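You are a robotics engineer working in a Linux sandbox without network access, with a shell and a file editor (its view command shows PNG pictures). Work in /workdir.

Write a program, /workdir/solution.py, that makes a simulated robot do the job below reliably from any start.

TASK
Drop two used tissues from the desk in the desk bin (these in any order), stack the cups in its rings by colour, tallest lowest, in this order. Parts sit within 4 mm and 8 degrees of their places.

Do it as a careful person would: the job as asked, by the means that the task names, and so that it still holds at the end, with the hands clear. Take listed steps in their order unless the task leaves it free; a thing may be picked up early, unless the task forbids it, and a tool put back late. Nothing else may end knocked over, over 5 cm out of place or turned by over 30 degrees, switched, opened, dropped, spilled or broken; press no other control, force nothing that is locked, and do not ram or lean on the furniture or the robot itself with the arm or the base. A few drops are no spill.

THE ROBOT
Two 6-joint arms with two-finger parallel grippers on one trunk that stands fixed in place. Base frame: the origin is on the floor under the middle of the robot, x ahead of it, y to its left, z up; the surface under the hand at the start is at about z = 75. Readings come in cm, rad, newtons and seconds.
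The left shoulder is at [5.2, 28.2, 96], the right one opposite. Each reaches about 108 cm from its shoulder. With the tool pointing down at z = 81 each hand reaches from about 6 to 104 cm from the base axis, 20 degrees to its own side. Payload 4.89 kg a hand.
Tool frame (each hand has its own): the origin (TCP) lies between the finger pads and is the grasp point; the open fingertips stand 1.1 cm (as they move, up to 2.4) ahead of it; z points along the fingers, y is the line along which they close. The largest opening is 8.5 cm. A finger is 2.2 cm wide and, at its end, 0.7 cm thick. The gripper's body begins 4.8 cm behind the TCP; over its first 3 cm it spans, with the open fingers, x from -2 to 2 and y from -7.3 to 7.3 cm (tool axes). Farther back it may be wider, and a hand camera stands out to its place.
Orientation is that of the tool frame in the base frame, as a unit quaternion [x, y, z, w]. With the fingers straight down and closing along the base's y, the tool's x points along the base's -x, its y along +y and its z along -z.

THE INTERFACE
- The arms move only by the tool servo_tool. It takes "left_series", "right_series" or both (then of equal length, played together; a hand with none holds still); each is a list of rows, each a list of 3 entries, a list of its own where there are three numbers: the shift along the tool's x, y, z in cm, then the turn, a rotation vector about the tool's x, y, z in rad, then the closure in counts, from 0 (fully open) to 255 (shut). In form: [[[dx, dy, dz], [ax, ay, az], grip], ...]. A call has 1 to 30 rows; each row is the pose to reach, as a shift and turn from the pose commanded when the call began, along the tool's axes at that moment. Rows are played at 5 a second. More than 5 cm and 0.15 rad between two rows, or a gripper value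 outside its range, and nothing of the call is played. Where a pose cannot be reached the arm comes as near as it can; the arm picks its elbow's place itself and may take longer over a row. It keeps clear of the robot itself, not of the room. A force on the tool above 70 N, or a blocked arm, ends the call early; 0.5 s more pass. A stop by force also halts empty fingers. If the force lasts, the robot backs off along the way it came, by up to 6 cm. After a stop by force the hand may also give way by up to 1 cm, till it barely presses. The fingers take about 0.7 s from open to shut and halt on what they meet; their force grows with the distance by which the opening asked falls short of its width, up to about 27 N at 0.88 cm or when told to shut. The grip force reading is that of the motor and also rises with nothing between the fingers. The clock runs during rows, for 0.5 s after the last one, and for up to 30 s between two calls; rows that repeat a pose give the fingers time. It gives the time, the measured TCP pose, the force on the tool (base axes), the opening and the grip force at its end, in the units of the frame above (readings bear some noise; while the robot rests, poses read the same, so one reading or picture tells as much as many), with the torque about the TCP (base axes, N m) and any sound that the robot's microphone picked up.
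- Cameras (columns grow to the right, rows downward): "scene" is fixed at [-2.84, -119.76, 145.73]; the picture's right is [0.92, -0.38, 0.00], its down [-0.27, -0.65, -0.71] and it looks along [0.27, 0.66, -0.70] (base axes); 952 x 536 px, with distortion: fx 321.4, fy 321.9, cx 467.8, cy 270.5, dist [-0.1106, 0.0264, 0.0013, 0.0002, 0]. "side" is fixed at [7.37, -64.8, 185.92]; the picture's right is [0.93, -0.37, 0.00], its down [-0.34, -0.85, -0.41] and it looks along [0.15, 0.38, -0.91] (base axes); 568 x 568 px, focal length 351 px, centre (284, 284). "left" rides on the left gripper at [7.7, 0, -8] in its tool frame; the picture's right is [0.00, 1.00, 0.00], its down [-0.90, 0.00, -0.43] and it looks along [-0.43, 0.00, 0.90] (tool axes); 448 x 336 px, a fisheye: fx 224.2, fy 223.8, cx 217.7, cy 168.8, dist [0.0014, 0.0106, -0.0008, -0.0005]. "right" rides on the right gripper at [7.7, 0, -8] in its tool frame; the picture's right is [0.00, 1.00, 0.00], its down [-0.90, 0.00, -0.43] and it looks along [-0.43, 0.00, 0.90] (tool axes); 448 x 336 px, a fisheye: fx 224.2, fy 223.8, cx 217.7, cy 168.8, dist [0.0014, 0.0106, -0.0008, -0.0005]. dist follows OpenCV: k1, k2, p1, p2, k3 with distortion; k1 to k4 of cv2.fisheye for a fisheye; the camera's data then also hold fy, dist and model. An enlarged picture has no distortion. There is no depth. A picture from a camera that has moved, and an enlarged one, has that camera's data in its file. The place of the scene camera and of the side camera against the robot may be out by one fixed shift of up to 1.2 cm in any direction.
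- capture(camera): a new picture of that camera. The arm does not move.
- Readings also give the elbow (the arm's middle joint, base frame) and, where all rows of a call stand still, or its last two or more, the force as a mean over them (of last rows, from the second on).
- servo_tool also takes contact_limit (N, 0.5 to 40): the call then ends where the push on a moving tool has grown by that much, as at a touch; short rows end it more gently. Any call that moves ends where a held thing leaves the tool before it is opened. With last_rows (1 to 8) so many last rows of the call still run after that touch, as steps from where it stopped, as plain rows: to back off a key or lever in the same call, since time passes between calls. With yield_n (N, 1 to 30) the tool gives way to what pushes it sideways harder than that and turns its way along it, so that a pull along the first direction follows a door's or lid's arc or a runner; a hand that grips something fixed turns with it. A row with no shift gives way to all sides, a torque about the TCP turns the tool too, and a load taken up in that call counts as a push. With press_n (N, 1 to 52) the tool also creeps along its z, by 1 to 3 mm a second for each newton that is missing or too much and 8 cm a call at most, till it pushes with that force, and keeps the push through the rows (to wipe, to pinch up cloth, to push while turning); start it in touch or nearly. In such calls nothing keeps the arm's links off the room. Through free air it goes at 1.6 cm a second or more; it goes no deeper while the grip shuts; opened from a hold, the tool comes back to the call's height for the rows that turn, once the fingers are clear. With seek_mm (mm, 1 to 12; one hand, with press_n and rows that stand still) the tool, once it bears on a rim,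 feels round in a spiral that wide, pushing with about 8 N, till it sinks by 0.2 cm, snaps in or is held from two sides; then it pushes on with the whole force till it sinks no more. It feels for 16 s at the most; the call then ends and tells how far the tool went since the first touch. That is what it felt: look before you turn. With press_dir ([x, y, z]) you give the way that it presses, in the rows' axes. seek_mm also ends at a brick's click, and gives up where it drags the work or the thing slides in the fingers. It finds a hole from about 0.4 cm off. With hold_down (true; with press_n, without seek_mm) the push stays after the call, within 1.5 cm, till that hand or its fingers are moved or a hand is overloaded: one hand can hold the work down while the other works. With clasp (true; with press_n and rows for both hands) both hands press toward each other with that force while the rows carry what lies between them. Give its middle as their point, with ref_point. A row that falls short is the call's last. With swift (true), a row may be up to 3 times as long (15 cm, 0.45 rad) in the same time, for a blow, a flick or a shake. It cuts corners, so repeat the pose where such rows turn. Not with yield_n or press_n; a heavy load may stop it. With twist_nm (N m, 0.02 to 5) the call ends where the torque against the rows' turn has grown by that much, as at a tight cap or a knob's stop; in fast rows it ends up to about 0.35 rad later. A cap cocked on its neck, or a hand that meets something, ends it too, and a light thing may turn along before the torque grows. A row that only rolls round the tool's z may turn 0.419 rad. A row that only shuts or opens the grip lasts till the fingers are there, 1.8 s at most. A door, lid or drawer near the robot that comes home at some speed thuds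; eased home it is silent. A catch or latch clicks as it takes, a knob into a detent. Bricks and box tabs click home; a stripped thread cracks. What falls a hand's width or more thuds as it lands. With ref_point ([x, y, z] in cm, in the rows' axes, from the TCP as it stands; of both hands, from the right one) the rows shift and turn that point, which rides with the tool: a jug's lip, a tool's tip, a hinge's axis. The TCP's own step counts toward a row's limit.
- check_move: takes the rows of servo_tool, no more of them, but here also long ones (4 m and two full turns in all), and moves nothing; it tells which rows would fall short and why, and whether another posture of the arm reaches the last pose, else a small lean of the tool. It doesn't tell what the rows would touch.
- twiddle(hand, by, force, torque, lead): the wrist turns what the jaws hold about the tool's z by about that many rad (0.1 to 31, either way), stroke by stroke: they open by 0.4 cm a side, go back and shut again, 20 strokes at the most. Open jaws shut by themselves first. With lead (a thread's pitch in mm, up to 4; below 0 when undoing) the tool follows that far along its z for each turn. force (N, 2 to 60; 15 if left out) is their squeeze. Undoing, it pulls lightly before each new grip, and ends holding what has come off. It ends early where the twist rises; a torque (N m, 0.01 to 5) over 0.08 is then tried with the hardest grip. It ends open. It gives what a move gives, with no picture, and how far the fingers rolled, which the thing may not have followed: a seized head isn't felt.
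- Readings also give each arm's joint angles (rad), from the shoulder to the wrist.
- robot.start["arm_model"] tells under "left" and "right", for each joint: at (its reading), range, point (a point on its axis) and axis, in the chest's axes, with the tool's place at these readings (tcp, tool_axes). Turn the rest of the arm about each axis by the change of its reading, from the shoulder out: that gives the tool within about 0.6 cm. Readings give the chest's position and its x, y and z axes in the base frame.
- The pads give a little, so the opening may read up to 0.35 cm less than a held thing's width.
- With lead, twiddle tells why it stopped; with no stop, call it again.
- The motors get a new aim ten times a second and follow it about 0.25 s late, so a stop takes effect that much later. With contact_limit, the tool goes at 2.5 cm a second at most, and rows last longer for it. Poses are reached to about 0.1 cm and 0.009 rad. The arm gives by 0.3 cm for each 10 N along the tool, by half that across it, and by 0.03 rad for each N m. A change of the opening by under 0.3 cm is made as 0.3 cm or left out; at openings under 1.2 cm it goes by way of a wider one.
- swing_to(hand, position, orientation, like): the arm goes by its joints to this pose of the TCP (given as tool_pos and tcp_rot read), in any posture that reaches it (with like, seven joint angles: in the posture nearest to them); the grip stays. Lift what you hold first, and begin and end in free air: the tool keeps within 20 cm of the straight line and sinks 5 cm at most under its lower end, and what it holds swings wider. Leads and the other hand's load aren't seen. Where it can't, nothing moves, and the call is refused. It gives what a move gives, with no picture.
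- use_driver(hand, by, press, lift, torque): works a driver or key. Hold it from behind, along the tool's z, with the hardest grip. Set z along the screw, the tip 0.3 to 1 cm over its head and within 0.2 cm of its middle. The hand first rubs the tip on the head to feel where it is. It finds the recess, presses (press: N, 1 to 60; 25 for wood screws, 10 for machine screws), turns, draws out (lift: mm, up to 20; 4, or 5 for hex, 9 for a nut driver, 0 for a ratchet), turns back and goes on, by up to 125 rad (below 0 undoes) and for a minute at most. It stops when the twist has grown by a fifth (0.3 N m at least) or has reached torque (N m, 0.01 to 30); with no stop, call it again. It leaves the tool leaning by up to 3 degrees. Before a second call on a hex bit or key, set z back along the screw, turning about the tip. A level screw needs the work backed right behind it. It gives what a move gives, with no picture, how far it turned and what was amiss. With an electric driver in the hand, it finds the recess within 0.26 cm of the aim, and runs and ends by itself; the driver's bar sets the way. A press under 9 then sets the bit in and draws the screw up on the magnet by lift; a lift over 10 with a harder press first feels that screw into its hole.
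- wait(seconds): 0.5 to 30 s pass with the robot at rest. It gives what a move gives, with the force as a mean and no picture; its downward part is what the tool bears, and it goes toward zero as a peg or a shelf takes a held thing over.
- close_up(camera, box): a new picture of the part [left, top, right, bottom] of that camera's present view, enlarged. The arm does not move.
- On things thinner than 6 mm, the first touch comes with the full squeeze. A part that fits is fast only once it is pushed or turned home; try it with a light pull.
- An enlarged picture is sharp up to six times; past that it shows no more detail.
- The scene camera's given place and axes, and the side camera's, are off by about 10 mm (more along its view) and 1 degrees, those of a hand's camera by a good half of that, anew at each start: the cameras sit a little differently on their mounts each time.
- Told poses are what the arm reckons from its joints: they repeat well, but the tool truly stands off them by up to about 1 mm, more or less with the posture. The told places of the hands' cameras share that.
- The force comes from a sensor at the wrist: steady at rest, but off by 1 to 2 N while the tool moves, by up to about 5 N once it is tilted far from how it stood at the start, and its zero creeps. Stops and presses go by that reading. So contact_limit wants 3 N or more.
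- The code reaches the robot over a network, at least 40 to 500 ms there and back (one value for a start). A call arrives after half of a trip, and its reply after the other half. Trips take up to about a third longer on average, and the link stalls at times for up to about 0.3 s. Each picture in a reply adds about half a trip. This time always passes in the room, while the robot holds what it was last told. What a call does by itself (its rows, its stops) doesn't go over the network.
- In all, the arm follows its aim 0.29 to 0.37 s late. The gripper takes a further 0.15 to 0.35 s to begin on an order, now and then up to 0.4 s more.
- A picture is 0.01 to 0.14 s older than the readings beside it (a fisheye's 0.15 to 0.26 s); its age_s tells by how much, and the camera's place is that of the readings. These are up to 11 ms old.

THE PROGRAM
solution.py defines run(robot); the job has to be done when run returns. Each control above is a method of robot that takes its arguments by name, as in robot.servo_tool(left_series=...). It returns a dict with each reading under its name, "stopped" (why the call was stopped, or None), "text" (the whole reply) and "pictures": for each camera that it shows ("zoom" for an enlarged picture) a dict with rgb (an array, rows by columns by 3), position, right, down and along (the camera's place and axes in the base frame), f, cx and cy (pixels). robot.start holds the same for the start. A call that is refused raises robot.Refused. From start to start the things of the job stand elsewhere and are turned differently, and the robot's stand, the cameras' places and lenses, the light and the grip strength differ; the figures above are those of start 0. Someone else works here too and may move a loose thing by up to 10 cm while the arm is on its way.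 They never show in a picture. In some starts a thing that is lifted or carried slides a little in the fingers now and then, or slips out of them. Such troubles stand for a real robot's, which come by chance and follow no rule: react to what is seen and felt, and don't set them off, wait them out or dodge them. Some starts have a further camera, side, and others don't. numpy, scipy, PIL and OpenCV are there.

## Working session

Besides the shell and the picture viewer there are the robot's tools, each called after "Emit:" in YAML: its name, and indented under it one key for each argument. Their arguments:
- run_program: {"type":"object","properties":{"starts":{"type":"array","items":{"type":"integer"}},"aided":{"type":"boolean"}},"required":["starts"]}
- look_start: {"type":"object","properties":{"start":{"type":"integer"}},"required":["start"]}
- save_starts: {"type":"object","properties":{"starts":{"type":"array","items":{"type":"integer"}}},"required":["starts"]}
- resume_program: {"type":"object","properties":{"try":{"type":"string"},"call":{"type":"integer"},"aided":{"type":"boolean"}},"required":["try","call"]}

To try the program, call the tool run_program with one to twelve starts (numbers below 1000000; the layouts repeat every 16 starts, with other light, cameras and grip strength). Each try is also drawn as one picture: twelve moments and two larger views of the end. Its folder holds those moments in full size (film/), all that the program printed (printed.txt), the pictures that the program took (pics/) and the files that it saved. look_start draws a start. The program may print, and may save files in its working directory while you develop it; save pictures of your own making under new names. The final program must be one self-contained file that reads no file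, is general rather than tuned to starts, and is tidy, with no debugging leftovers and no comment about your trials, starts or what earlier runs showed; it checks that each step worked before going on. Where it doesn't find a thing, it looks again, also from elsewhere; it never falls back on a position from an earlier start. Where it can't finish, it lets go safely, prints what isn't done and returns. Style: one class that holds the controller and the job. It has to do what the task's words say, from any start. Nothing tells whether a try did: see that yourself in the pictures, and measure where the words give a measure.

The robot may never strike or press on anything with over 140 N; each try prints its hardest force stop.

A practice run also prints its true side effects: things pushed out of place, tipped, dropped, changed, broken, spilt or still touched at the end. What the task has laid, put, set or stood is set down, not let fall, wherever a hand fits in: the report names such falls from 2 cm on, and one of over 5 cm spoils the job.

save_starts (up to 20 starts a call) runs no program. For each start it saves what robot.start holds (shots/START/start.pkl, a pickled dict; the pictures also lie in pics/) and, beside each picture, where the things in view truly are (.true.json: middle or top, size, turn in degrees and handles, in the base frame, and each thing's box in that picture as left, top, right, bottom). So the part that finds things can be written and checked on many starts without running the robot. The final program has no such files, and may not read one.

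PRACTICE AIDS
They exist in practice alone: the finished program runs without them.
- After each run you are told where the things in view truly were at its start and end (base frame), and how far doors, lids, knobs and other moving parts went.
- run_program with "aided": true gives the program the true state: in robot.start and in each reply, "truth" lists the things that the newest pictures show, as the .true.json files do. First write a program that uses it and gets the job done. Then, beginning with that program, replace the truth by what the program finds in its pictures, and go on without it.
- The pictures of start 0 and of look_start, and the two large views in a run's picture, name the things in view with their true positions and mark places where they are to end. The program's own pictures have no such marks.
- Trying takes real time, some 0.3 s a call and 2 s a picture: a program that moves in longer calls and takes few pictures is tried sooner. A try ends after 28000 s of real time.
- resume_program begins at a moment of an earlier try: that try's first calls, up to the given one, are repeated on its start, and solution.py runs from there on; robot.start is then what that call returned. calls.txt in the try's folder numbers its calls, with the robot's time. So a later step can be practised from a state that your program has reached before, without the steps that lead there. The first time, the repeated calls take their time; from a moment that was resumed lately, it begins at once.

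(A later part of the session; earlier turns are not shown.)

```bash
cd /workdir; sed -n 640,728p dev/sol.py; echo ......; sed -n 966,1413p dev/sol.py
```

```text
            x = fit.x
        if np.median(abs(fit.fun)) > 1.5:
            raise RuntimeError('the views of the cups disagree')
        self.right.mount = x[:6]

    def vantages(self, first):
        """Places from which to look over the desk, the nearest to the first one first."""
        others = [np.array([x, y], float) for x in (38, 54) for y in (-44, -24, -2, 22)]
        return [np.array(first, float)] + sorted(others, key=lambda p: np.linalg.norm(p - first))

    def scan_cups(self, view, slack=1.0):
        """The cups in an overview that stand on the desk outside the rings."""
        cups = self.find_standing(view, view.arm.pose[:2] + (5, 0), (30.0, 36.0), slack)
        return [cup for cup in cups
                if self.inset(cup.centre, WORK_DEPTH + 8) > -3 and not self.ring_at(cup.centre)]

    def ring_at(self, point):
        return next((ring for ring in self.rings if ring.centre is not None
                     and np.linalg.norm(point[:2] - ring.centre) < 3), None)

    def seat(self, ring, level):
        """The height of the rim of a ring's cup of that level (0: the lowest) on a level desk."""
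        return PLATE_TOP + ring.cups[0].height + level * ring.step

    @staticmethod
    def mouth(ring):
        """The height of a ring's top cup's rim, or of the empty ring."""
        return ring.rims[-1][2] if ring.rims else ring.top

    def read_ring(self, view, ring):
        """From a view from above a ring, tell where it is, and note the rim of the top cup in it."""
        rims = self.find_rims(view, ring.cups[0], ring.centre, 2.5, self.seat(ring, 0) - 1.0,
                              self.seat(ring, len(ring.rims)) + 3.5)
        ring.blocked = False
        if rims:
            top = max((rim.centre for rim in rims), key=lambda centre: centre[2])
            ring.rims = [rim for rim in ring.rims[:len(ring.cups) - 1] if rim[2] < top[2] - 1.2] + [top]
            return top[:2]
        for middle, _ in self.find_circles(view, view.rgb[..., 0].copy(), np.r_[ring.centre, ring.top], 2.5,
                                           ring.radius - np.array([0.4, 0.3, 0.2, 0.1])):
            edge = self.fit_circle(view, middle, UP, ring.radius, outer=True)
            if edge and edge.support > 0.5 and abs(edge.centre[2] - ring.top) < 1.8:
                ring.rims = []
                return self.at_level(view, edge.centre, ring.top)[:2]
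        ring.blocked = True
        raise RuntimeError(f'the {ring.colour} ring is not to be seen')

    def place_for(self, ring, level):
        """Where the rim of a ring's cup of that level belongs."""
        below = ring.rims[level - 1] if level else np.r_[ring.centre, DESK]
        return np.r_[below[:2], max(below[2] + ring.step, self.seat(ring, level))]

    def sits_well(self, ring, slack):
        """Whether a ring's top cup is in line with what holds it, and at most slack too high."""
        if not ring.rims:
            return True
        miss = ring.rims[-1] - self.place_for(ring, len(ring.rims) - 1)
        return np.linalg.norm(miss[:2]) < 0.45 and miss[2] < (slack if ring.rims[1:] else 0.9)

    def inspect(self, ring, yaw=0.0):
        """Take the empty hand's camera over a ring and read it."""
        self.travel(self.right, self.overhead(ring.centre, TRAVEL, yaw))
        return self.read_ring(self.look(self.right), ring)

    def measure_bin(self):
        """Find the bin and read its rings, which give its exact place unless it is where it was."""
        known = self.bin
        self.find_bin(self.right, self.vantages(known.centre if known else (42, 5)))
        if self.measured and (np.linalg.norm(self.bin.centre - known.centre) < 0.9
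                              and np.cos(self.bin.yaw - known.yaw) > np.cos(0.05)):
            self.place_bin(known.centre, known.yaw)
            for ring in self.rings:
                with suppress(RuntimeError):
                    self.inspect(ring)
            return
        self.measured = False
        white, brown = (self.inspect(ring) for ring in self.rings)
        line = white - brown
        if abs(np.linalg.norm(line) - (self.rings[0].side - self.rings[1].side)) > 0.6:
            raise RuntimeError('the two rings were not seen at their distance')
        yaw = np.arctan2(-line[0], line[1])
        self.place_bin((white + brown) / 2 - RING_OUT * np.array([np.cos(yaw), np.sin(yaw)]), yaw)
        for ring in self.rings:
            ring.rims = [np.r_[ring.rims[-1][:2], rim[2]] for rim in ring.rims]
        self.measured = True

    # ------------------------------------------------------------------ cups that have fallen over

    def silhouette(self, view, cup, margin=0.0):
......

    # ------------------------------------------------------------------ the cups

    def see_held(self, view):
        """Measure the held cup's rim in the tool frame; a cup that is gone is a setback.

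        A rim that faces the camera does not show its tilt, so it is taken to sit as it did.
        """
        arm, held = self.right, self.held
        guesses = []
        for pitch in sorted(np.linspace(-0.9, 0.9, 11), key=abs):
            axes = arm.axes @ Rotation.from_rotvec([0, pitch, 0]).as_matrix()
            guesses += [(arm.pose[:3] + axes @ (held.centre - slide * held.axis), axes @ held.axis)
                        for slide in (0.0, 0.8, -0.8, 1.6, -1.6)]
        rim = self.best_rim(view, guesses, held.kind.radius, held.give)
        if rim is None or np.linalg.norm(rim.centre - arm.pose[:3]) > 2.8:
            self.held = None
            raise RuntimeError(f'the {held.kind.name} slipped out of the fingers')
        if min(held.axis @ CAMERA, rim.axis @ arm.axes @ CAMERA) > 0.91 * np.linalg.norm(CAMERA):
            return
        shift, tip = (rim.centre - arm.pose[:3]) @ arm.axes - held.centre, rim.axis @ arm.axes - held.axis
        trust = 1.0 if np.linalg.norm(shift - held.kind.height * tip) > 0.35 else 0.5
        held.centre, held.axis = held.centre + trust * shift, held.axis + trust * tip

    def upright(self, centre, yaw):
        """The pose that holds the held cup upright with the middle of its rim at centre."""
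        pose = np.r_[centre, yaw, self.turn(self.held.axis, -UP)[:2]]
        if np.linalg.norm(pose[4:]) > 1.1:
            raise RuntimeError(f'the {self.held.kind.name} has turned too far in the fingers')
        pose[:3] -= self.attitude(pose) @ self.held.centre
        return pose

    def carry(self, goal):
        """Take the held cup to a pose or above it, low over the desk and just clear of what stands there."""
        arm, held, posts = self.right, self.held, self.posts()
        for _ in range(6):
            outline = np.vstack([self.outline(arm.opening)] + [
                held.centre - down * held.axis + held.kind.radius * self.spokes(held.axis, 16)
                for down in (0, held.kind.height)])
            path = np.array([self.inboard(arm, pose) for pose in self.route(arm.pose, goal, posts)])
            least = np.array([self.headroom(pose, outline, posts) for pose in path])
            least[[0, -1]] = np.maximum(least[[0, -1]], (arm.pose[2], goal[2]))
            steps = np.arange(len(path))
            path[:, 2] = (least - 2.0 * (abs(steps[:, None] - steps).clip(1) - 1)).max(1)
            arrived = self.move(arm, *path[:-1:2], path[-1])
            view = self.look(arm)
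            self.see_held(view)
            if arrived:
                return view
        raise RuntimeError('the right hand does not get to where the cup should go')

    def room_for(self, kind, poses, skip=None):
        """The best of some poses for fingers that open and close round a kind of cup, or None."""
        return self.choose(self.right, poses, (8.5 - kind.approach / 30, 2 * kind.radius - 0.5), skip)

    def approach(self, cup, pose):
        """Bring the open fingers to a pose round a cup's rim, following the rim on the way down."""
        arm, kind = self.right, cup.kind
        grasp = pose[:3] - cup.centre
        self.grip(arm, kind.approach)
        if not self.travel(arm, self.at_height(pose, max(pose[2] + 9, 0 if cup.fallen else 94.0))):
            raise RuntimeError(f'the right hand does not get over the {kind.name}')
        for over, shift in ((4.0, 1.4), (0.0, 0.6), (None, 0.6)):
            rim = self.rim_of(self.look(arm), cup)
            if rim and rim.support > 0.45 and np.linalg.norm(rim.centre - cup.centre) < shift:
                cup.centre, cup.axis = rim.centre, rim.axis
            elif cup.axis[2] > 0.3:     # the rim of a lying cup may be in shade
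                raise RuntimeError(f'the {kind.name} is no longer where it was')
            if over is not None:
                pose[:3] = cup.centre + grasp + over * UP
                if not self.move(arm, pose, **(WARILY if over else GENTLY)):
                    raise RuntimeError(f'the fingers do not get round the {kind.name}')

    def close_on(self, kind, closures):
        """Close gently on a cup, and wait till the fingers have come to rest on its springy wall."""
        arm, openings = self.right, []
        for counts in closures:
            self.grip(arm, counts)
        for _ in range(10):
            openings.append(arm.opening)
            if len(openings) >= 3 and np.ptp(openings[-3:]) < 0.12:
                return
            self.note(self.robot.wait(seconds=0.5))
        raise RuntimeError(f'the fingers do not come to rest on the {kind.name}')

    def take(self, cup, home):
        """Take hold of the cup between the fingers; home is where it may be stood on the desk.

        How far the fingers bend a standing cup's rim in is found here, while it is still where it was seen.
        """
        arm, kind = self.right, cup.kind
        self.close_on(kind, kind.by_wall if cup.fallen else kind.by_rim)
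        self.cups = [other for other in self.cups if other is not cup]
        self.held = Record(kind=kind, centre=(cup.centre - arm.pose[:3]) @ arm.axes, axis=cup.axis @ arm.axes,
                           give=0.42, home=home)
        if cup.fallen:
            return
        view, misses = self.look(arm), {0.25: 1.0}
        for give in np.arange(0.1, 0.41, 0.02):
            rim = self.fit_circle(view, cup.centre, cup.axis, kind.radius, give)
            if rim:
                foot = rim.centre - cup.centre - kind.height * (rim.axis - cup.axis)
                misses[give] = abs(foot @ np.cross(cup.axis, arm.axes[:, 1]))
        self.held.give = min(misses, key=misses.get)
        self.see_held(view)

    def aim(self, view, ring):
        """Where a ring, or the top cup in it, shows past the held cup."""
        z, radius = self.mouth(ring), ring.cups[0].radius if ring.rims else ring.radius
        edge = self.fit_circle(view, np.r_[ring.centre, z], UP, radius, outer=not ring.rims)
        if edge and edge.support > 0.3 and abs(edge.centre[2] - z) < 1.8:
            spot = self.at_level(view, edge.centre, z)[:2]
            if np.linalg.norm(spot - ring.centre) < 0.8:
                return spot
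        raise RuntimeError(f'the {ring.colour} ring is not as it was')

    def set_down(self, centre, ring=None):
        """Stand the held cup with its rim at centre, in a ring or on the desk, and only then let go."""
        arm, kind = self.right, self.held.kind
        pose = self.room_for(kind, [self.upright(centre, yaw) for yaw in self.yaws(arm, centre)], ring)
        if pose is None:
            raise RuntimeError(f'there is no room to set the {kind.name} down')
        hover = self.mouth(ring) + 3.5 if ring else DESK + 2.3
        for _ in range(3):
            view = self.carry(self.upright(np.r_[centre[:2], hover + kind.height], pose[3]))
            if ring:
                centre[:2] = self.aim(view, ring)
            pose = self.upright(centre, pose[3])
            self.move(arm, self.at_height(pose, arm.pose[2]), step=1.0)
            self.move(arm, pose, **GENTLY)
            self.see_held(self.look(arm))
            miss = arm.pose[:3] + arm.axes @ self.held.centre - centre
            if (np.linalg.norm(miss[:2]) < (0.5 if ring else 1.5) and miss[2] < 1.2
                    and (arm.axes @ self.held.axis)[2] > 0.99):
                return self.let_go(kind)
            self.move(arm, self.at_height(arm.pose, pose[2] + hover + kind.height - centre[2]), step=1.0)
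        raise RuntimeError(f'the {kind.name} does not go down into its place')

    def let_go(self, kind):
        arm = self.right
        self.grip(arm, kind.release, rows=4)
        self.held = None
        self.move(arm, self.at_height(arm.pose, arm.pose[2] + 6), step=1.0)

    def pose_over(self, cup, skip):
        """The best pose for the fingers round the rim of a standing cup."""
        point = cup.centre - cup.kind.depth * UP
        pose = self.room_for(cup.kind, [np.r_[point, yaw, 0, lean] for lean in LEANS
                                        for yaw in self.yaws(self.right, point)], skip)
        if pose is None:
            raise RuntimeError(f'there is no room to take the {cup.kind.name}')
        return pose

    def stack(self, cup, ring):
        """Take a standing cup and put it in a ring, or push it lightly into the top cup there."""
        level, ring.twists = len(ring.rims), 0
        self.approach(cup, self.pose_over(cup, cup))
        self.take(cup, cup.centre[:2])
        self.set_down(self.place_for(ring, level) - (PUSH if level else -0.1) * UP, ring)
        self.inspect(ring, self.right.pose[3])
        if len(ring.rims) != level + 1:
            raise RuntimeError(f'the {cup.kind.name} did not stay in its ring')

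    def reseat(self, ring):
        """Ease out a top cup that sits high or askew, turn it a little and push it home again."""
        arm, level = self.right, len(ring.rims) - 1
        cup = Record(kind=ring.cups[level], centre=ring.rims[-1], axis=UP, fallen=False)
        place, lift, twist = self.place_for(ring, level), 1.7, 0.1 if ring.twists % 2 else 0.2
        ring.twists += 1
        self.approach(cup, self.pose_over(cup, ring) - (0, 0, 0, twist / 2, 0, 0))
        self.take(cup, None)
        self.move(arm, self.at_height(arm.pose, arm.pose[2] + lift),
                  self.upright(self.at_height(place, cup.centre[2] + lift), arm.pose[3] + twist), step=0.5)
        self.see_held(self.look(arm))
        self.move(arm, self.upright(place - PUSH * UP, arm.pose[3]), **GENTLY)
        self.let_go(cup.kind)
        self.inspect(ring, arm.pose[3])

    def lying_grasps(self, cup, sides, leans):
        """Poses round a lying cup's rim. Side pi has the camera toward its mouth, side 0 toward its foot."""
        point = cup.centre - 0.8 * cup.axis
        low, high = self.yaws(self.right, point)[[0, -1]]
        yaws = (cup.heading + np.array(sides) - low) % (2 * np.pi) + low
        return [np.r_[point, yaw, 0, lean] for yaw in yaws[yaws < high] for lean in leans]

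    def stand_up(self, cup):
        """Take a fallen cup with the hand leaning toward its opening, and stand it on the bare desk."""
        arm, self.checked = self.right, False
        if self.spare is None:
            raise RuntimeError('there is no bare spot on the desk')
        if cup.axis[2] < -0.5:
            return self.turn_over(cup)
        sides = np.arange(0, 6.2, np.pi if cup.axis[2] < 0.98 else np.pi / 12)
        poses = self.lying_grasps(cup, sides, SLANTS)
        facing = [cup.axis @ self.attitude(pose) for pose in poses]
        pose = self.room_for(cup.kind, [pose for pose, (x, _, z) in zip(poses, facing)
                                        if -0.3 < np.arctan2(x, -z) < 0.92], cup)
        if pose is None:
            return self.draw_upright(cup) if cup.axis[2] > 0.5 else self.turn_round(cup)
        self.approach(cup, pose)
        self.take(cup, self.spare)
        if not self.insist(arm, self.at_height(arm.pose, max(TRAVEL - 2, arm.pose[2] + 9)), 1.5):
            raise RuntimeError(f'the {cup.kind.name} does not come up')
        self.insist(arm, self.upright(arm.pose[:3], arm.pose[3]))
        self.see_held(self.look(arm))
        self.set_down(np.r_[self.spare, DESK + cup.kind.height])

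    def turn_round(self, cup):
        """Take a lying cup from above and lay it on the bare desk so that a leaning hand gets at it."""
        arm, kind = self.right, cup.kind
        pose = self.room_for(kind, self.lying_grasps(cup, [0, np.pi], (0, 0.25, -0.25)), cup)
        if pose is None:
            return self.push_free(cup)
        side, slants = pose[3] - cup.heading, []
        for heading in np.arange(0, 2 * np.pi, 0.2):
            axis = np.array([np.cos(heading), np.sin(heading), 0])
            laid = Record(heading=heading, axis=axis,
                          centre=np.r_[self.spare, DESK + kind.radius + 0.4] + axis * kind.height / 2)
            if self.lying_grasps(laid, [side], [0]):
                slants += self.lying_grasps(laid, [np.pi], SLANTS[:1])
        slant = self.room_for(kind, slants, cup)
        if slant is None:
            raise RuntimeError(f'there is no room to lay the {kind.name} down')
        low = self.yaws(arm, slant)[0]
        goal = np.r_[slant[:3], (slant[3] - np.pi + side - low) % (2 * np.pi) + low, pose[4:]]
        self.relay(cup, pose, goal, kind.by_wall)

    def turn_over(self, cup):
        """Take a cup that is upside down by its foot, swing the hand over, and lay it on the bare desk.

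        Where the hand has no room to lean, the cup is only brought to the bare desk.
        """
        arm, kind = self.right, cup.kind
        point = cup.centre - (kind.height - 1.0) * cup.axis
        for leans in ((0.6, -0.6), (0.0,)):
            pose = self.room_for(kind, [np.r_[point, yaw, 0, lean] for lean in leans
                                        for yaw in self.yaws(arm, point)], cup)
            if pose is not None:
                break
        else:
            raise RuntimeError(f'there is no room to take the upturned {kind.name}')
        mouth, goals = (cup.centre - point) @ self.attitude(pose), []
        height = DESK + (kind.radius - 0.3 if pose[5] else 0.3)
        for yaw in self.yaws(arm, self.spare):
            goal = np.r_[self.spare, height, yaw, 0, -0.8 * np.sign(pose[5])]
            goal[:3] -= self.attitude(goal) @ mouth * (0.5, 0.5, 1.0)
            goals.append(goal)
        goal = self.room_for(kind, goals, cup)
        if goal is None:
            raise RuntimeError(f'there is no room to lay the {kind.name} down')
        self.relay(cup, pose, goal, kind.by_foot)

    def relay(self, cup, pose, goal, closures):
        """Take a fallen cup with the hand at one pose and lay it down with the hand at another."""
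        arm, kind = self.right, cup.kind
        self.grip(arm, kind.approach)
        if not (self.travel(arm, self.at_height(pose, pose[2] + 6)) and self.move(arm, pose, **GENTLY)):
            raise RuntimeError(f'the fingers do not get round the fallen {kind.name}')
        self.close_on(kind, closures)
        clear = self.posts(cup)[:, 3].max() + kind.height + 2
        for stop, z in ((pose, clear), (goal, clear), (goal, goal[2] + 4)):
            self.insist(arm, self.at_height(stop, z), 2.0)
        self.move(arm, goal, **GENTLY)
        self.let_go(kind)

    def shove(self, cup, point, way):
        """Push a cup along a level way with the shut fingers, from a point. Tells whether there was room."""
        arm = self.right
        pose = self.choose(arm, [np.r_[point, yaw, 0, 0] for yaw in self.yaws(arm, point)], (0.0,), cup, 3.0)
        if pose is None:
            return False
        self.grip(arm, 255)
        if self.travel(arm, self.at_height(pose, pose[2] + 6)):
            self.move(arm, pose, **GENTLY)
            self.move(arm, arm.pose + np.r_[way[:2], 0, 0, 0, 0], **GENTLY)
        self.rise(arm)
        self.grip(arm, 0)
        return True

    def draw_upright(self, cup):
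        """Put the shut fingers in the mouth of a leaning cup and draw it over its foot."""
        kind, foot = cup.kind, cup.centre - cup.kind.height * cup.axis
        ring = self.ring_at(foot)
        way = (ring.centre if ring else foot[:2]) - cup.centre[:2]
        point = np.r_[cup.centre[:2], foot[2] - kind.foot * np.hypot(*cup.axis[:2]) + kind.height + 1.2]
        if not self.shove(cup, point, way * (1 + (kind.radius - 1.7) / (np.linalg.norm(way) + 0.1))):
            raise RuntimeError(f'there is no room to get at the leaning {kind.name}')

    def push_free(self, cup):
        """Push a lying cup that the fingers do not get round to where it has room."""
        kind, posts = cup.kind, self.posts(cup)
        along = np.array([np.cos(cup.heading), np.sin(cup.heading), 0])
        across, body = np.cross(UP, along), cup.centre - np.outer((0.1, 0.5, 0.9), cup.axis * kind.height)
        starts = [(point - (kind.radius + 1.4) * way + 1.5 * UP, way)
                  for way in (across, -across) for point in body]
        starts += [(body[2] - 2.9 * along + 2.4 * UP, along),
                   (cup.centre + 2.0 * along + kind.radius * UP, -along)]
        pushes = []
        for point, way in starts:
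            best = (-np.inf, point, None)
            for length in np.arange(2.5, 16, 2.5):
                gaps = self.beside(body + length * way, posts).min(1)
                if gaps.min() < kind.foot - 0.7:
                    break
                room = min(gaps[0], kind.radius + 5, *(self.inset(p) + 4 for p in body + length * way))
                best = max(best, (room - 0.1 * length, point, (length + 0.5) * way), key=lambda push: push[0])
            pushes.append(best)
        pushes.sort(key=lambda push: -push[0])
        if not any(self.shove(cup, point, way) for worth, point, way in pushes if worth > 0):
            raise RuntimeError(f'there is no room to get at the fallen {kind.name}')

    def missing(self):
        """The kinds of the cups that are neither in a ring nor known on the desk."""
        kinds = [kind for ring in self.rings for kind in ring.cups[len(ring.rims):]]
        for cup in self.cups:
            if cup.kind in kinds:
                kinds.remove(cup.kind)
        return kinds

    def note_standing(self, view):
        self.cups += [cup for cup in self.scan_cups(view)
                      if all(np.linalg.norm((cup.centre - other.centre)[:2]) > 4 for other in self.cups)]

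    def survey_cups(self):
        """Look from one place after another till all cups are accounted for; doubtful ones count last."""
        self.cups, views, examined, doubtful = [], [], [], []
        for vantage in self.vantages(CUP_VANTAGE):
            views.append(self.overview(self.right, vantage))
            self.note_standing(views[-1])
            kinds = {kind.colour: kind for kind in reversed(self.missing())}.values()
            for spot in [spot for kind in kinds for spot in self.spot_fallen(views[-1], kind)]:
                if spot.kind in self.missing() and all(np.linalg.norm(spot.middle - p) > 3 for p in examined):
                    examined.append(spot.middle)
                    cup = self.examine(spot.kind, spot.middle)
                    if cup:
                        (self.cups if cup.support > 0.68 else doubtful).append(cup)
            if not self.missing():
                break
        for cup in sorted(doubtful, key=lambda cup: -cup.support):
            if cup.kind in self.missing():
                self.cups.append(cup)
        self.spare = self.bare_spot(views[0])

    def unblock(self, ring):
        """Take away the cup that lies crooked in or on a ring: the next one, or else the ring's top cup."""
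        view = self.overview(self.right, CUP_VANTAGE)
        self.cups = self.scan_cups(view)
        self.spare, rims = self.bare_spot(view), ring.rims
        for level in range(min(len(rims), len(ring.cups) - 1), max(len(rims) - 2, -1), -1):
            ring.rims = rims[:level]
            cup = self.examine(ring.cups[level], ring.centre, self.mouth(ring) - 1.5)
            if cup:
                return self.stand_up(cup)
        ring.rims = rims
        self.survey_cups()
        for cup in self.cups:
            if cup.fallen:
                return self.stand_up(cup)
        raise RuntimeError(f'what hides the {ring.colour} ring is not to be made out')

    def fill(self, ring, slack):
        """Do the next thing toward a full, well seated stack in a ring. Tells whether none was left to do."""
        if not self.calibrated:
            self.calibrate()
        if not (self.measured and self.checked):
            self.measure_bin()
            self.checked = True
        if ring.blocked:
            self.unblock(ring)
        elif ring.twists < 6 and not self.sits_well(ring, slack + 0.02 * ring.twists):
            self.reseat(ring)
        elif len(ring.rims) < len(ring.cups):
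            self.survey_cups()
            kind = ring.cups[len(ring.rims)]
            cups = [cup for cup in self.cups if cup.kind is kind]
            if not cups:
                raise RuntimeError(f'no {kind.name} is to be seen')
            cups.sort(key=lambda cup: np.linalg.norm(cup.centre[:2] - self.bin.centre))
            cup = max(cups, key=lambda cup: cup.fallen)
            if cup.fallen:
                self.stand_up(cup)
            else:
                self.stack(cup, ring)
        else:
            return True
        return False

    def free_right(self):
        """After a setback: stand a held cup on the desk and lift the open hand clear."""
        arm = self.right
        if self.held is not None and self.held.home is not None:
            with suppress(*self.troubles):
                self.set_down(np.r_[self.held.home, DESK + self.held.kind.height])
        self.held = None
        self.grip(arm, BROWN['approach'] if arm.counts > WHITE['by_wall'][-1] else 0, rows=4)
        self.rise(arm)

    # ------------------------------------------------------------------ the job

    @staticmethod
    def report(setback):
        print(f'Setback: {setback}.')

    def persist(self, step, recover, tries):
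        """Repeat a step till it tells that nothing is left to do. Tells whether it came to that."""
        former = self.setbacks
        for _ in range(tries):
            if self.knocks >= 3 or self.setbacks - former >= 7:
                break
            try:
                if step():
                    return True
            except self.troubles as setback:
                self.report(setback)
                self.setbacks, self.checked = self.setbacks + 1, False
                with suppress(*self.troubles):
                    recover()
        return False

    def tidy_tissues(self):
        aside = np.r_[CUP_VANTAGE, OVERVIEW, 0, 0, 0]
        self.persist(lambda: self.travel(self.right, aside), self.free_right, 2)
        return self.persist(self.clear_tissue, self.free_left, 10) and self.dropped >= 2

    def stack_cups(self):
        """Fill the rings in turn, then look at both again and mend what has shifted meanwhile."""
        for slack in (0.13, 0.26):
            self.checked = False
            for ring in self.rings:
                ring.twists = 0
                self.persist(lambda: self.fill(ring, slack), self.free_right, 7 * len(ring.cups) + 5)

    def run(self):
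        undone = [] if self.tidy_tissues() else ['the tissues are not both known to be in the bin']
        self.persist(lambda: self.travel(self.left, PARKED), self.free_left, 2)
        self.stack_cups()
        for ring in self.rings:
            if len(ring.rims) < len(ring.cups):
                undone.append(f'the {ring.colour} ring holds {len(ring.rims)} of its {len(ring.cups)} cups')
            elif ring.blocked or not self.sits_well(ring, 0.4):
                undone.append(f'the top {ring.colour} cup is not fully seated')
        with suppress(*self.troubles):
            self.rise(self.right, OVERVIEW)
        print('Not done: ' + '; '.join(undone) + '.' if undone else 'Done.')


def run(robot):
    DeskTidier(robot).run()
```

```bash
cd /workdir; cat dev/lg.sh; dev/lg.sh 051_start239 | cut -c1-200 | head -150
```

```text
#!/bin/bash
grep -v "  held\|bin err\|  ring\|give\|  aim\|mount\|desk \|thud\|on purpose\|tissues \[" /workdir/runs/$1/log.txt | sed 's/np.float64//g; s/  */ /g' | cut -c1-${2:-130}
#9 t16 pose [38.4 35.5 77.6] [-49. 0. 0.] gap 3.02
#30 t68 pose [38.2 53.3 77.6] [-1. 0. 0.] gap 19.59
#75 t171 pose [ 51.7 -10.3 85.8] [-3. 0. 0.] gap 3.19
#83 t189 TAKE tall cup [ 51.76 -10.26 86.43]
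#89 t196 pose [39.9 0.9 86.5] [55. -0. 0.] gap 1.63
#102 t224 pose [ 32.4 -23. 83.7] [-1. 0. 0.] gap 5.16
#110 t243 TAKE short cup [ 32.42 -22.97 84.51]
#116 t250 pose [39.8 0.9 88.9] [-3. -0. -0.] gap 2.66
 # 120 t 265.6 ['stopped in row 23 (right hand): the held thing left the tool; the commanded pose is now th']
#127 t278 SETBACK the white ring is not to be seen
#136 t293 UNBLOCK white
#146 t314 lying None
#154 t336 lying [39.11 0.75 84.53] head 15 tilt 9 1.0 err [-0.79 -0.15 -0.87] 1
#154 t336 STAND UP [54.5 -4.48]
#155 t336 pose [39.8 0.9 89.4] [-0. 0. 0.] gap 3.09
#159 t354 SETBACK the tall cup is no longer where it was
#169 t371 RESEAT white [-0.01 0.13 2.97]
#170 t371 pose [39.8 1. 89.4] [-3. 0. 0.] gap 3.17
#178 t386 TAKE tall cup [39.84 0.98 90.16]
 # 186 t 400.3 ['stopped in row 6 (right hand): the force on the tool changed by as much as was asked; the ']
#192 t411 SETBACK the white ring is not to be seen
#201 t427 UNBLOCK white
#211 t446 lying None
#219 t468 lying [39.23 0.67 84.8 ] head 18 tilt 8 1.0 err [-0.67 -0.23 -0.9 ] 1
#219 t468 STAND UP [54. -6.48]
#220 t468 pose [39.9 0.9 89.6] [3. 0. 0.] gap 3.36
#226 t490 SETBACK the tall cup is no longer where it was
#236 t507 RESEAT white [0.08 0.06 3.17]
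#237 t507 pose [39.9 0.9 89.7] [-3. 0. 0.] gap 3.38
#245 t521 TAKE tall cup [39.96 0.88 90.35]
 # 253 t 536.2 ['stopped in row 7 (right hand): the force on the tool changed by as much as was asked; the ']
#259 t546 SETBACK the white ring is not to be seen
#268 t562 UNBLOCK white
#278 t582 lying None
#286 t603 lying [40.01 1.03 84.23] head 227 tilt 3 1.0 err [ 0.11 0.33 -0.97] 1
#286 t603 STAND UP [54.5 -4.48]
#287 t603 pose [39.8 0.8 89.1] [2. 0. 0.] gap 2.84
#295 t629 TAKE tall cup [39.8 0.61 89.86]
#303 t640 pose [54.4 -4.5 85.6] [ 0. -1. 1.] gap 7.32
 # 304 t 645.5 ['stopped in row 10 (right hand): the held thing left the tool; the commanded pose is now th']
#306 t647 SETBACK the tall cup slipped out of the fingers
#318 t671 spot tall cup [([53.5, -5.9], 0.76)] [([51.2, -3.7, 78.1], 85), ([54.7, -4.2, 78.4], 84)]
#326 t687 lying [53.84 -3.93 78.21] head 350 tilt 84 0.77 err [-0.86 0.27 -0.19] 84
#328 t697 spot short cup [([71.7, 4.8], 0.65)] [([51.2, -3.7, 78.1], 85), ([54.7, -4.2, 78.4], 84)]
 # 331 t 705.9 ['right hand out of reach, approached as far as the arm can: row 2 (row 2: joint 3 at its en']
 # 333 t 708.8 ['right hand out of reach, approached as far as the arm can: row 1 (row 1: joint 3 at its en']
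#340 t717 lying None
#342 t727 spot short cup [] [([51.2, -3.7, 78.1], 85), ([54.7, -4.2, 78.4], 84)]
#344 t732 spot short cup [] [([51.2, -3.7, 78.1], 85), ([54.7, -4.2, 78.4], 84)]
#346 t737 spot short cup [([71.0, 26.8], 0.59)] [([51.2, -3.7, 78.1], 85), ([54.7, -4.2, 78.4], 84)]
 # 347 t 742.6 ['right hand out of reach, approached as far as the arm can: row 13 (row 13: joint 3 at its ']
 # 348 t 743.9 ['right hand out of reach, approached as far as the arm can: row 1 (row 1: joint 3 at its en']
 # 359 t 757.1 ['right hand out of reach, approached as far as the arm can: row 2 (row 2: joint 3 at its en']
 # 360 t 758.4 ['right hand out of reach, approached as far as the arm can: row 1 (row 1: joint 3 at its en']
#362 t760 lying None
#365 t774 spot short cup [] [([51.2, -3.7, 78.1], 85), ([54.7, -4.2, 78.4], 84)]
#367 t779 spot short cup [] [([51.2, -3.7, 78.1], 85), ([54.7, -4.2, 78.4], 84)]
#369 t784 spot short cup [([68.6, 52.9], 0.49)] [([51.2, -3.7, 78.1], 85), ([54.7, -4.2, 78.4], 84)]
 # 370 t 787.1 ['right hand out of reach, approached as far as the arm can: row 5 (row 5: joint 3 at its en']
 # 371 t 788.5 ['right hand out of reach, approached as far as the arm can: row 1 (row 1: joint 3 at its en']
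#385 t804 lying None
#387 t811 spot short cup [] [([51.2, -3.7, 78.1], 85), ([54.7, -4.2, 78.4], 84)]
#387 t811 STAND UP [ 39. -21.98]
#387 t811 TURN ROUND [ 39. -21.98]
#388 t811 pose [58.6 -4.8 78.7] [-10. 0. 0.] gap 7.17
#390 t811 pose [ 34.4 -20.3 79.1] [-20. 0. -43.] gap 0.47
#417 t884 spot tall cup [([51.2, -4.0], 0.89), ([38.7, -21.5], 0.78), ([72.2, 1.8], 0.63)] [([51.3, -3.9, 78.1], 85), ([38.1, -21.
#425 t900 lying [51.27 -3.91 78.21] head 353 tilt 84 0.88 err [-0.03 -0.01 0.11] 85
#427 t910 spot short cup [([38.0, -21.3], 0.9), ([70.8, 3.6], 0.59)] [([51.3, -3.9, 78.1], 85), ([38.1, -21.3, 78.1], 84)]
#435 t925 lying [ 37.98 -21.25 78.2 ] head 164 tilt 83 0.9 err [-0.12 0.05 0.1 ] 84
#435 t925 STAND UP [ 52. -41.98]
#435 t925 TURN ROUND [ 52. -41.98]
#436 t925 pose [56.1 -4.5 78.7] [-7. 0. 0.] gap 6.86
#437 t925 pose [ 54.6 -37.9 79.1] [-123. 0. -43.] gap 1.92
#462 t1000 spot tall cup [([51.8, -41.9], 0.88), ([38.8, -21.4], 0.79), ([71.9, 1.7], 0.64)] [([52.0, -41.9, 78.1], 85), ([38.1, -
#470 t1017 lying [ 51.96 -41.73 78.21] head 58 tilt 84 0.9 err [-0.04 0.17 0.11] 85
#472 t1027 spot short cup [([38.0, -21.3], 0.9), ([71.0, 2.9], 0.7)] [([52.0, -41.9, 78.1], 85), ([38.1, -21.3, 78.1], 84)]
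#480 t1043 lying [ 37.94 -21.26 78.2 ] head 164 tilt 83 0.9 err [-0.16 0.04 0.1 ] 84
#480 t1043 STAND UP [54. -5.48]
#481 t1043 pose [ 54.5 -37.6 78.7] [-122. 0. -34.] gap 1.45
#490 t1074 TAKE tall cup [ 54.94 -37.17 78.53]
#498 t1090 pose [54. -5.6 85.6] [-120. 0. 50.] gap 5.37
#517 t1133 spot short cup [([38.0, -21.2], 0.91), ([71.2, 1.6], 0.54)] [([38.1, -21.3, 78.1], 84)]
#525 t1148 lying [ 37.96 -21.25 78.2 ] head 164 tilt 83 0.9 err [-0.14 0.05 0.1 ] 84
#526 t1148 pose [53.5 -5.2 85.8] [1. 0. 0.] gap 7.08
#534 t1173 TAKE tall cup [53.5 -5.2 86.46]
#540 t1181 pose [39.8 0.9 86.5] [55. -1. -0.] gap 1.61
#552 t1209 spot short cup [([38.0, -21.3], 0.91), ([70.5, 1.8], 0.69)] [([38.1, -21.3, 78.1], 84)]
#560 t1224 lying [ 37.94 -21.26 78.2 ] head 164 tilt 83 0.9 err [-0.16 0.04 0.1 ] 84
#560 t1224 STAND UP [54.5 -5.98]
#561 t1224 pose [ 34.2 -20.2 78.7] [-16. 0. -34.] gap 0.57
#569 t1252 TAKE short cup [ 33.48 -19.92 78.62]
#577 t1268 pose [54.4 -6. 83.7] [-52. -0. 49.] gap 4.49
#596 t1308 pose [54.3 -6.1 83.8] [-1. 0. 0.] gap 5.65
#604 t1328 TAKE short cup [54.39 -6.08 84.54]
#610 t1335 pose [39.7 0.9 88.9] [-3. -0. 0.] gap 2.65
 # 614 t 1348.7 ['stopped in row 23 (right hand): the held thing left the tool; the commanded pose is now th']
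#621 t1360 SETBACK the white ring is not to be seen
#632 t1380 spot short cup [([71.4, 3.2], 0.69)] []
 # 635 t 1390.1 ['right hand out of reach, approached as far as the arm can: row 5 (row 5: joint 3 at its en']
 # 636 t 1391.5 ['right hand out of reach, approached as far as the arm can: row 1 (row 1: joint 3 at its en']
#644 t1401 lying None
#646 t1412 spot short cup [([70.7, 5.3], 0.71)] []
#648 t1416 spot short cup [([32.6, 16.6], 0.58)] []
#656 t1434 lying None
#658 t1445 spot short cup [] []
#660 t1451 spot short cup [([71.0, 26.5], 0.48)] []
 # 661 t 1456.7 ['right hand out of reach, approached as far as the arm can: row 13 (row 13: joint 3 at its ']
 # 662 t 1458.0 ['right hand out of reach, approached as far as the arm can: row 1 (row 1: joint 3 at its en']
 # 673 t 1471.1 ['right hand out of reach, approached as far as the arm can: row 2 (row 2: joint 3 at its en']
 # 674 t 1472.5 ['right hand out of reach, approached as far as the arm can: row 1 (row 1: joint 3 at its en']
#676 t1474 lying None
#679 t1488 spot short cup [] []
#681 t1493 spot short cup [] []
#683 t1498 spot short cup [([71.4, 51.3], 0.6)] []
 # 684 t 1501.0 ['right hand out of reach, approached as far as the arm can: row 5 (row 5: joint 3 at its en']
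 # 685 t 1502.3 ['right hand out of reach, approached as far as the arm can: row 1 (row 1: joint 3 at its en']
#699 t1518 lying None
#701 t1525 spot short cup [] []
#702 t1525 pose [36.8 -9.6 81.1] [21. 0. 0.] gap 1.63
#710 t1547 TAKE coffee cup [36.83 -9.56 80.93]
 # 712 t 1551.7 ['stopped in row 2 (right hand): the held thing left the tool; the commanded pose is now the']
#716 t1555 pose [29.9 2.2 81.8] [-67. -0. 0.] gap 0.23
#728 t1581 spot short cup [([69.4, -4.1], 0.64)] []
 # 733 t 1593.3 ['right hand out of reach, approached as far as the arm can: row 5 (row 5: joint 3 at its en']
 # 734 t 1594.6 ['right hand out of reach, approached as far as the arm can: row 1 (row 1: joint 3 at its en']
#738 t1600 lying None
#740 t1610 spot short cup [([68.7, -2.0], 0.68)] []
#742 t1614 spot short cup [([32.7, 16.8], 0.58)] []
#750 t1631 lying None
#752 t1643 spot short cup [] []
#754 t1649 spot short cup [([69.4, 20.5], 0.58)] []
 # 755 t 1654.3 ['right hand out of reach, approached as far as the arm can: row 13 (row 13: joint 3 at its ']
 # 756 t 1655.6 ['right hand out of reach, approached as far as the arm can: row 1 (row 1: joint 3 at its en']
#768 t1670 lying None
#770 t1681 spot short cup [] []
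#772 t1687 spot short cup [] []
#774 t1691 spot short cup [([72.4, 46.6], 0.5)] []
 # 775 t 1694.7 ['right hand out of reach, approached as far as the arm can: row 5 (row 5: joint 3 at its en']
 # 776 t 1696.0 ['right hand out of reach, approached as far as the arm can: row 1 (row 1: joint 3 at its en']
#790 t1712 lying None
#792 t1720 spot short cup [] []
#793 t1720 pose [ 52.6 -21.6 81.3] [-2. 0. 0.] gap 5.91
#801 t1741 TAKE coffee cup [ 52.67 -21.56 80.94]
 # 803 t 1746.7 ['stopped in row 2 (right hand): the held thing left the tool; the commanded pose is now the']
#808 t1751 pose [29.9 2.3 83.8] [42. -1. -0.] gap 1.06
#820 t1780 spot short cup [([68.6, -3.8], 0.67)] []
 # 825 t 1793.3 ['right hand out of reach, approached as far as the arm can: row 6 (row 6: joint 3 at its en']
 # 826 t 1794.6 ['right hand out of reach, approached as far as the arm can: row 1 (row 1: joint 3 at its en']
#830 t1800 lying None
```

```bash
cd /workdir; cat dev/wrap.py; sed -n 100,130p runs/051_start239/calls.txt | cut -c1-250; grep -n "" runs/051_start239/log.txt | sed -n 25,80p | sed 's/np.float64//g; s/  */ /g' | cut -c1-260
```

```text
import sys; sys.path.insert(0,'/workdir/dev')
import pickle, time, traceback, numpy as np
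import sol
from sol import *
np.set_printoptions(suppress=True, linewidth=200, precision=2)
def log(*a): open('log.txt','a').write(' '.join(str(x) for x in a)+'\n')
class Spy:
    def __init__(s, r): s.r=r; s.start=r.start; s.Refused=r.Refused; s.n=0; s.t=r.start.get('t',0); s.truth=r.start.get('truth',[]); s.st=dict(r.start); s.snaps=[]
    def __getattr__(s, name):
        def f(**kw):
            s.n+=1
            if s.t>s.start.get('t',0)+1900: raise KeyError('practice time is up')
            try: rep=getattr(s.r,name)(**kw)
            except Exception as e: log('REFUSED',name,e); raise
            if name=='capture':
                s.truth=rep.get('truth',[]); s.pic=rep['pictures'][kw['camera']]
            if 't' in rep: s.t=rep['t']; s.st=rep
            if name=='servo_tool':
                extra=[l[:150] for l in rep['text'].split('\n') if not l.startswith(('t:','left_','right_','chest','left joints','right joints','truth','hardest','stops so far'))]
                extra=[l[:90] for l in extra]
                if extra and extra!=s.__dict__.get('last'): s.last=extra; log('   #',s.n,'t',s.t,extra)
            return rep
        return f
class Logged(DeskTidier):
    def __init__(s, robot):
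        super().__init__(Spy(robot)); s.views=[]
    def say(s,*a): log(f'#{s.robot.n} t{s.robot.t:.0f}',*a)
    def report(s,e): s.say('SETBACK',e)
    def true(s,word,near):
        T=[t for t in s.robot.truth if word in t['name']]
        return min(T,key=lambda t:np.linalg.norm(np.array(t['centre'])-near)) if T else None
    def look(s,arm):
        v=super().look(arm)
        s.views.append(dict(n=s.robot.n,cam=arm.name,pic=s.robot.pic,pose=arm.pose.copy(),axes=arm.axes.copy(),mount=arm.mount.copy(),wood=arm.wood,truth=[t for t in s.robot.truth if any(w in t['name'] for w in ('cup','tissue','bin'))],by=[f.name for f in traceback.extract_stack()[-4:-1] if 'sol' in f.filename][-1:],held=s.held and Record(**vars(s.held)),bin=s.bin,desk=(s.front,s.left.edge,s.right.edge),cups=[Record(**vars(c)) for c in s.cups],rings=[Record(**vars(r)) for r in s.rings]))
        return v
    def map_desk(s,v): r=super().map_desk(v); s.say('desk',s.front,v.arm.edge); return r
    def calibrate(s):
        super().calibrate(); s.say('mount',s.right.mount[:3],np.degrees(s.right.mount[3:]))
    def place_bin(s,c,yaw):
        super().place_bin(c,yaw); t=s.true('desk bin',0)
        if t:
            a=np.radians(t['yaw']); s.say('bin err',c-np.array(t['centre'][:2])+4.4*np.array([np.cos(a),np.sin(a)]),round((np.degrees(yaw)-t['yaw']+180)%360-180,1))
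    def find_tissues(s,v,*a):
        r=super().find_tissues(v,*a); s.say('tissues',np.array(r).round(1).tolist(),'true',[t['centre'] for t in s.robot.truth if 'tissue' in t['name']]); return r
    def see_held(s,v):
        super().see_held(v); h=s.held; a=s.right; c=a.pose[:3]+a.axes@h.centre; n=a.axes@h.axis; mid=c-n*(h.kind.height-.12)/2; t=s.true('cup',mid)
        s.say('  held',h.centre,np.degrees(h.axis[:2]).round(1),'z',round(a.pose[2],1),'open',a.opening,s.robot.st.get('right_finger_force'),*(('err',mid-t['centre'],'tilt',round(np.degrees(np.arccos(n[2])),1),t['tilt']) if t else ()))
    def choose(s,arm,poses,openings,skip=None,*a,**k):
        p=super().choose(arm,poses,openings,skip,*a,**k)
        if p is not None: s.say('  pose',p[:3].round(1),np.degrees(p[3:]).round(),'gap',round(s.clearance(p,np.vstack([s.outline(o) for o in openings]),s.posts(skip)),2))
        return p
    def take(s,cup,spot): s.say('TAKE',cup.kind.name,cup.centre); super().take(cup,spot); s.say('  give',round(s.held.give,2))
    def aim(s,v,r): p=super().aim(v,r); s.say('  aim',p-r.centre); return p
    def spot_fallen(s,v,k): c=super().spot_fallen(v,k); s.say('  spot',k.name,[(k.middle.round(1).tolist(),round(float(k.support),2)) for k in c],[(t['centre'],t['tilt']) for t in s.robot.truth if 'cup' in t['name'] and t['tilt']>10]); return c
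    def measure_fallen(s,v,*a):
        c=super().measure_fallen(v,*a)
        if c: m=c.centre-c.axis*c.kind.height/2; t=s.true('cup',m); s.say('  lying',m,'head',round(np.degrees(c.heading)%360),'tilt',round(np.degrees(np.arccos(c.axis[2]))),round(c.support,2),*(('err',m-t['centre'],t['tilt']) if t else ()))
        else: s.say('  lying None')
        return c
    def turn_round(s,c): s.say('TURN ROUND',s.spare); return super().turn_round(c)
    def reseat(s,r): s.say('RESEAT',r.colour,r.rims[-1]-s.place_for(r,len(r.rims)-1)); return super().reseat(r)
    def draw_upright(s,c): s.say('DRAW UPRIGHT'); return super().draw_upright(c)
    def turn_over(s,c): s.say('TURN OVER'); return super().turn_over(c)
    def unblock(s,r): s.say('UNBLOCK',r.colour); return super().unblock(r)
    def push_free(s,c): s.say('ROLL FREE'); return super().push_free(c)
    def stand_up(s,c): s.say('STAND UP',s.spare); return super().stand_up(c)
    def read_ring(s,v,r):
        p=super().read_ring(v,r); s.say('  ring',r.colour,'level',len(r.rims),p-r.centre,r.rims and round(r.rims[-1][2],2)); return p
    def run(s):
        t0=time.process_time()
        try: super().run()
        except Exception: log(traceback.format_exc()[-300:]); print('CRASH')
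        s.say('END cpu',round(time.process_time()-t0)); pickle.dump(s.views,open('views.pkl','wb'))

class Dropper(Logged):
    """practice only: lets cups fall on purpose, to exercise the recovery"""
    tip=True
    def tidy_tissues(s): s.rng=np.random.default_rng(int(abs(s.robot.start['left_tool_pos'][0]*100+s.robot.start['right_tool_pos'][1]*1000))); s.done=set(); return True
    def set_down(s,centre,ring=None):
        key=ring and (ring.colour,len(ring.rims))
        if ring and key not in s.done and key!=('brown',2):
            s.done.add(key); arm=s.right; f=s.rng.uniform(0,.7) if s.tip else s.rng.uniform(.5,1.05); kind=s.held.kind
            xy=arm.pose[:2]*(1-f)+ring.centre*f
            if s.tip:
                xy=s.spare*(1-f)+ring.centre*f
                while s.over_box(xy,7) or s.inset(xy)<6: xy=xy*.9+s.spare*.1
                s.move(arm,s.at_height(arm.pose,100.),step=2); s.move(arm,np.r_[xy,100,s.rng.uniform(-2,2),0,.8*s.rng.choice([-1,1])]); s.move(arm,s.at_height(arm.pose,DESK+kind.height+8))
            else: s.carry(np.r_[xy+s.rng.normal(0,.5,2),max(ring.rims[-1][2] if ring.rims else 0,ring.top)*(f>.85)+3.5+kind.height,arm.pose[3:]])
            s.say('DROP',kind.name,arm.pose[:3]); s.grip(arm,0,rows=5); s.held=None; raise RuntimeError('dropped on purpose')
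        return super().set_down(centre,ring)

def resumed(robot, run, n, cls=Logged):
    V=[v for v in pickle.load(open(f'/workdir/runs/{run}/views.pkl','rb')) if v['n']<=n]
    J=cls(robot); v=V[-1]
    for w in V:
        a=getattr(J,w['cam']); a.mount=w['mount']; a.wood=w['wood']
    a=getattr(J,v['cam']); a.pose=v['pose'].copy(); J.note(robot.start)
    J.held=v['held']; J.bin=v['bin']; (J.front,J.left.edge,J.right.edge)=v['desk']; J.cups=v['cups']
    K={k.name:k for k in (TALL,SHORT,COFFEE)}
    for r,o in zip(J.rings,v['rings']): r.centre,r.rims=o.centre,o.rims
    for c in J.cups+[J.held]*bool(J.held): c.kind=K[c.kind.name]
    J.calibrated=J.measured=J.checked=v['cam']=='right'
    return J

class Slipper(Logged):
    """practice only: opens the fingers at a random row of a carry, to exercise the recovery"""
    drops=2
    def tidy_tissues(s):
        s.rng=np.random.default_rng(int(abs(s.robot.start['left_tool_pos'][0]*100+s.robot.start['right_tool_pos'][1]*1000))+s.seed); s.n=0; s.plan=set(s.rng.choice(5,s.drops,replace=False)); s.armed=False
        return True if s.skip else super().tidy_tissues()
    seed=0; skip=False; armed=False
    def carry(s,goal):
        key=sum(len(r.rims) for r in s.rings)
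        s.armed=key in s.plan and s.ring_at(goal) is not None
        if s.armed: s.plan.discard(key)
        return super().carry(goal)
    def play(s,arm,poses,**lim):
        if not s.armed: return super().play(arm,poses,**lim)
        s.armed=False; k=int(s.rng.uniform(.35,.9)*len(poses))-2; rows=[s.row(arm,p) for p in poses]
        for r in rows[k:]: r[2]=max(arm.counts-35,0)
        s.say('DROP',s.held.kind.name,poses[k][:3],k,len(poses))
        rep=s.robot.servo_tool(right_series=rows); arm.pose=poses[len(poses)//2]; s.note(rep); arm.counts=rows[-1][2]; return rep['stopped']
100 223.8 s servo_tool
101 224.2 s capture
102 225.5 s check_move
103 227.7 s servo_tool
104 230.3 s servo_tool
105 234.2 s servo_tool
106 234.7 s capture
107 238.9 s servo_tool
108 239.3 s capture
109 242.8 s servo_tool
110 243.2 s capture
111 245.2 s servo_tool
112 247.1 s servo_tool
113 248.5 s wait
114 249.9 s wait
115 250.3 s capture
116 251.8 s check_move
117 257.0 s servo_tool
118 257.4 s capture
119 260.4 s servo_tool
120 265.6 s servo_tool
121 267.0 s wait
122 267.4 s capture
123 270.9 s servo_tool
124 273.7 s servo_tool
125 275.5 s servo_tool
126 277.7 s servo_tool
127 278.1 s capture
128 280.2 s servo_tool
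129 283.5 s servo_tool
130 283.9 s capture
25:#102 t224 pose [ 32.4 -23. 83.7] [-1. 0. 0.] gap 5.16
26:#110 t243 TAKE short cup [ 32.42 -22.97 84.51]
27:#115 t250 held [ 0.01 0.07 -0.73] [-0.2 0.2] z 83.8 open 6.88 1.0 err [-0.09 0.04 0.04] tilt 0.3 0
28:#115 t250 give 0.22
29:#116 t250 pose [39.8 0.9 88.9] [-3. -0. -0.] gap 2.66
30:#118 t257 held [ 0. 0.03 -0.37] [ 0.3 -2.9] z 99.5 open 6.88 0.7 err [-0.12 0.08 0.08] tilt 3.1 3
31:#118 t257 aim [-0.07 0.13]
32: # 120 t 265.6 ['stopped in row 23 (right hand): the held thing left the tool; the commanded pose is now th']
33:#122 t267 held [ 0.07 0.04 -1.03] [-0.2 -4.2] z 89.3 open 7.04 2.6 err [-0.2 0.11 0.14] tilt 1.3 1
34:#127 t278 SETBACK the white ring is not to be seen
35:#132 t287 bin err [-0.11 0.46] 1.0
36:#132 t287 bin err [-0.16 0.07] 0.7
37:#136 t293 ring brown level 0 [-0.01 0.03] []
38:#136 t293 UNBLOCK white
39:#146 t314 lying None
40:#154 t336 lying [39.11 0.75 84.53] head 15 tilt 9 1.0 err [-0.79 -0.15 -0.87] 1
41:#154 t336 STAND UP [54.5 -4.48]
42:#155 t336 pose [39.8 0.9 89.4] [-0. 0. 0.] gap 3.09
43:#159 t354 SETBACK the tall cup is no longer where it was
44:#165 t364 bin err [-0.11 0.46] 1.0
45:#165 t364 bin err [-0.16 0.07] 0.7
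46:#167 t368 ring white level 1 [-0.01 0.13] 90.15
47:#169 t371 ring brown level 0 [-0. 0.01] []
48:#169 t371 RESEAT white [-0.01 0.13 2.97]
49:#170 t371 pose [39.8 1. 89.4] [-3. 0. 0.] gap 3.17
50:#178 t386 TAKE tall cup [39.84 0.98 90.16]
51:#183 t393 held [ 0.01 0.04 -0.67] [ 0.3 -0.4] z 89.5 open 6.91 1.4 err [-0.06 0.03 -0.9 ] tilt 0.4 1
52:#183 t393 give 0.24
53:#185 t397 held [-0.01 0.05 -0.62] [ 0.6 -0.5] z 91.1 open 6.88 0.9 err [ 0.01 0.02 -0.87] tilt 0.7 0
54: # 186 t 400.3 ['stopped in row 6 (right hand): the force on the tool changed by as much as was asked; the ']
55:#192 t411 SETBACK the white ring is not to be seen
56:#197 t420 bin err [-0.11 0.46] 1.0
57:#197 t420 bin err [-0.16 0.07] 0.7
58:#201 t427 ring brown level 0 [-0.02 0.02] []
59:#201 t427 UNBLOCK white
60:#211 t446 lying None
61:#219 t468 lying [39.23 0.67 84.8 ] head 18 tilt 8 1.0 err [-0.67 -0.23 -0.9 ] 1
62:#219 t468 STAND UP [54. -6.48]
63:#220 t468 pose [39.9 0.9 89.6] [3. 0. 0.] gap 3.36
64:#226 t490 SETBACK the tall cup is no longer where it was
65:#232 t500 bin err [-0.11 0.46] 1.0
66:#232 t500 bin err [-0.16 0.07] 0.7
67:#234 t504 ring white level 1 [0.08 0.06] 90.35
68:#236 t507 ring brown level 0 [-0.02 -0. ] []
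69:#236 t507 RESEAT white [0.08 0.06 3.17]
70:#237 t507 pose [39.9 0.9 89.7] [-3. 0. 0.] gap 3.38
71:#245 t521 TAKE tall cup [39.96 0.88 90.35]
72:#250 t529 held [-0.03 0.01 -0.64] [-0.3 -0. ] z 89.7 open 6.97 1.9 err [ 0.05 0.01 -0.91] tilt 0.1 1
73:#250 t529 give 0.22
74:#252 t532 held [-0.07 0.02 -0.59] [-0.1 -0.1] z 91.4 open 6.88 1.2 err [ 0.1 0.03 -0.91] tilt 0.3 1
75: # 253 t 536.2 ['stopped in row 7 (right hand): the force on the tool changed by as much as was asked; the ']
76:#259 t546 SETBACK the white ring is not to be seen
77:#264 t555 bin err [-0.11 0.46] 1.0
78:#264 t555 bin err [-0.16 0.07] 0.7
79:#268 t562 ring brown level 0 [-0.02 0.01] []
80:#268 t562 UNBLOCK white
```

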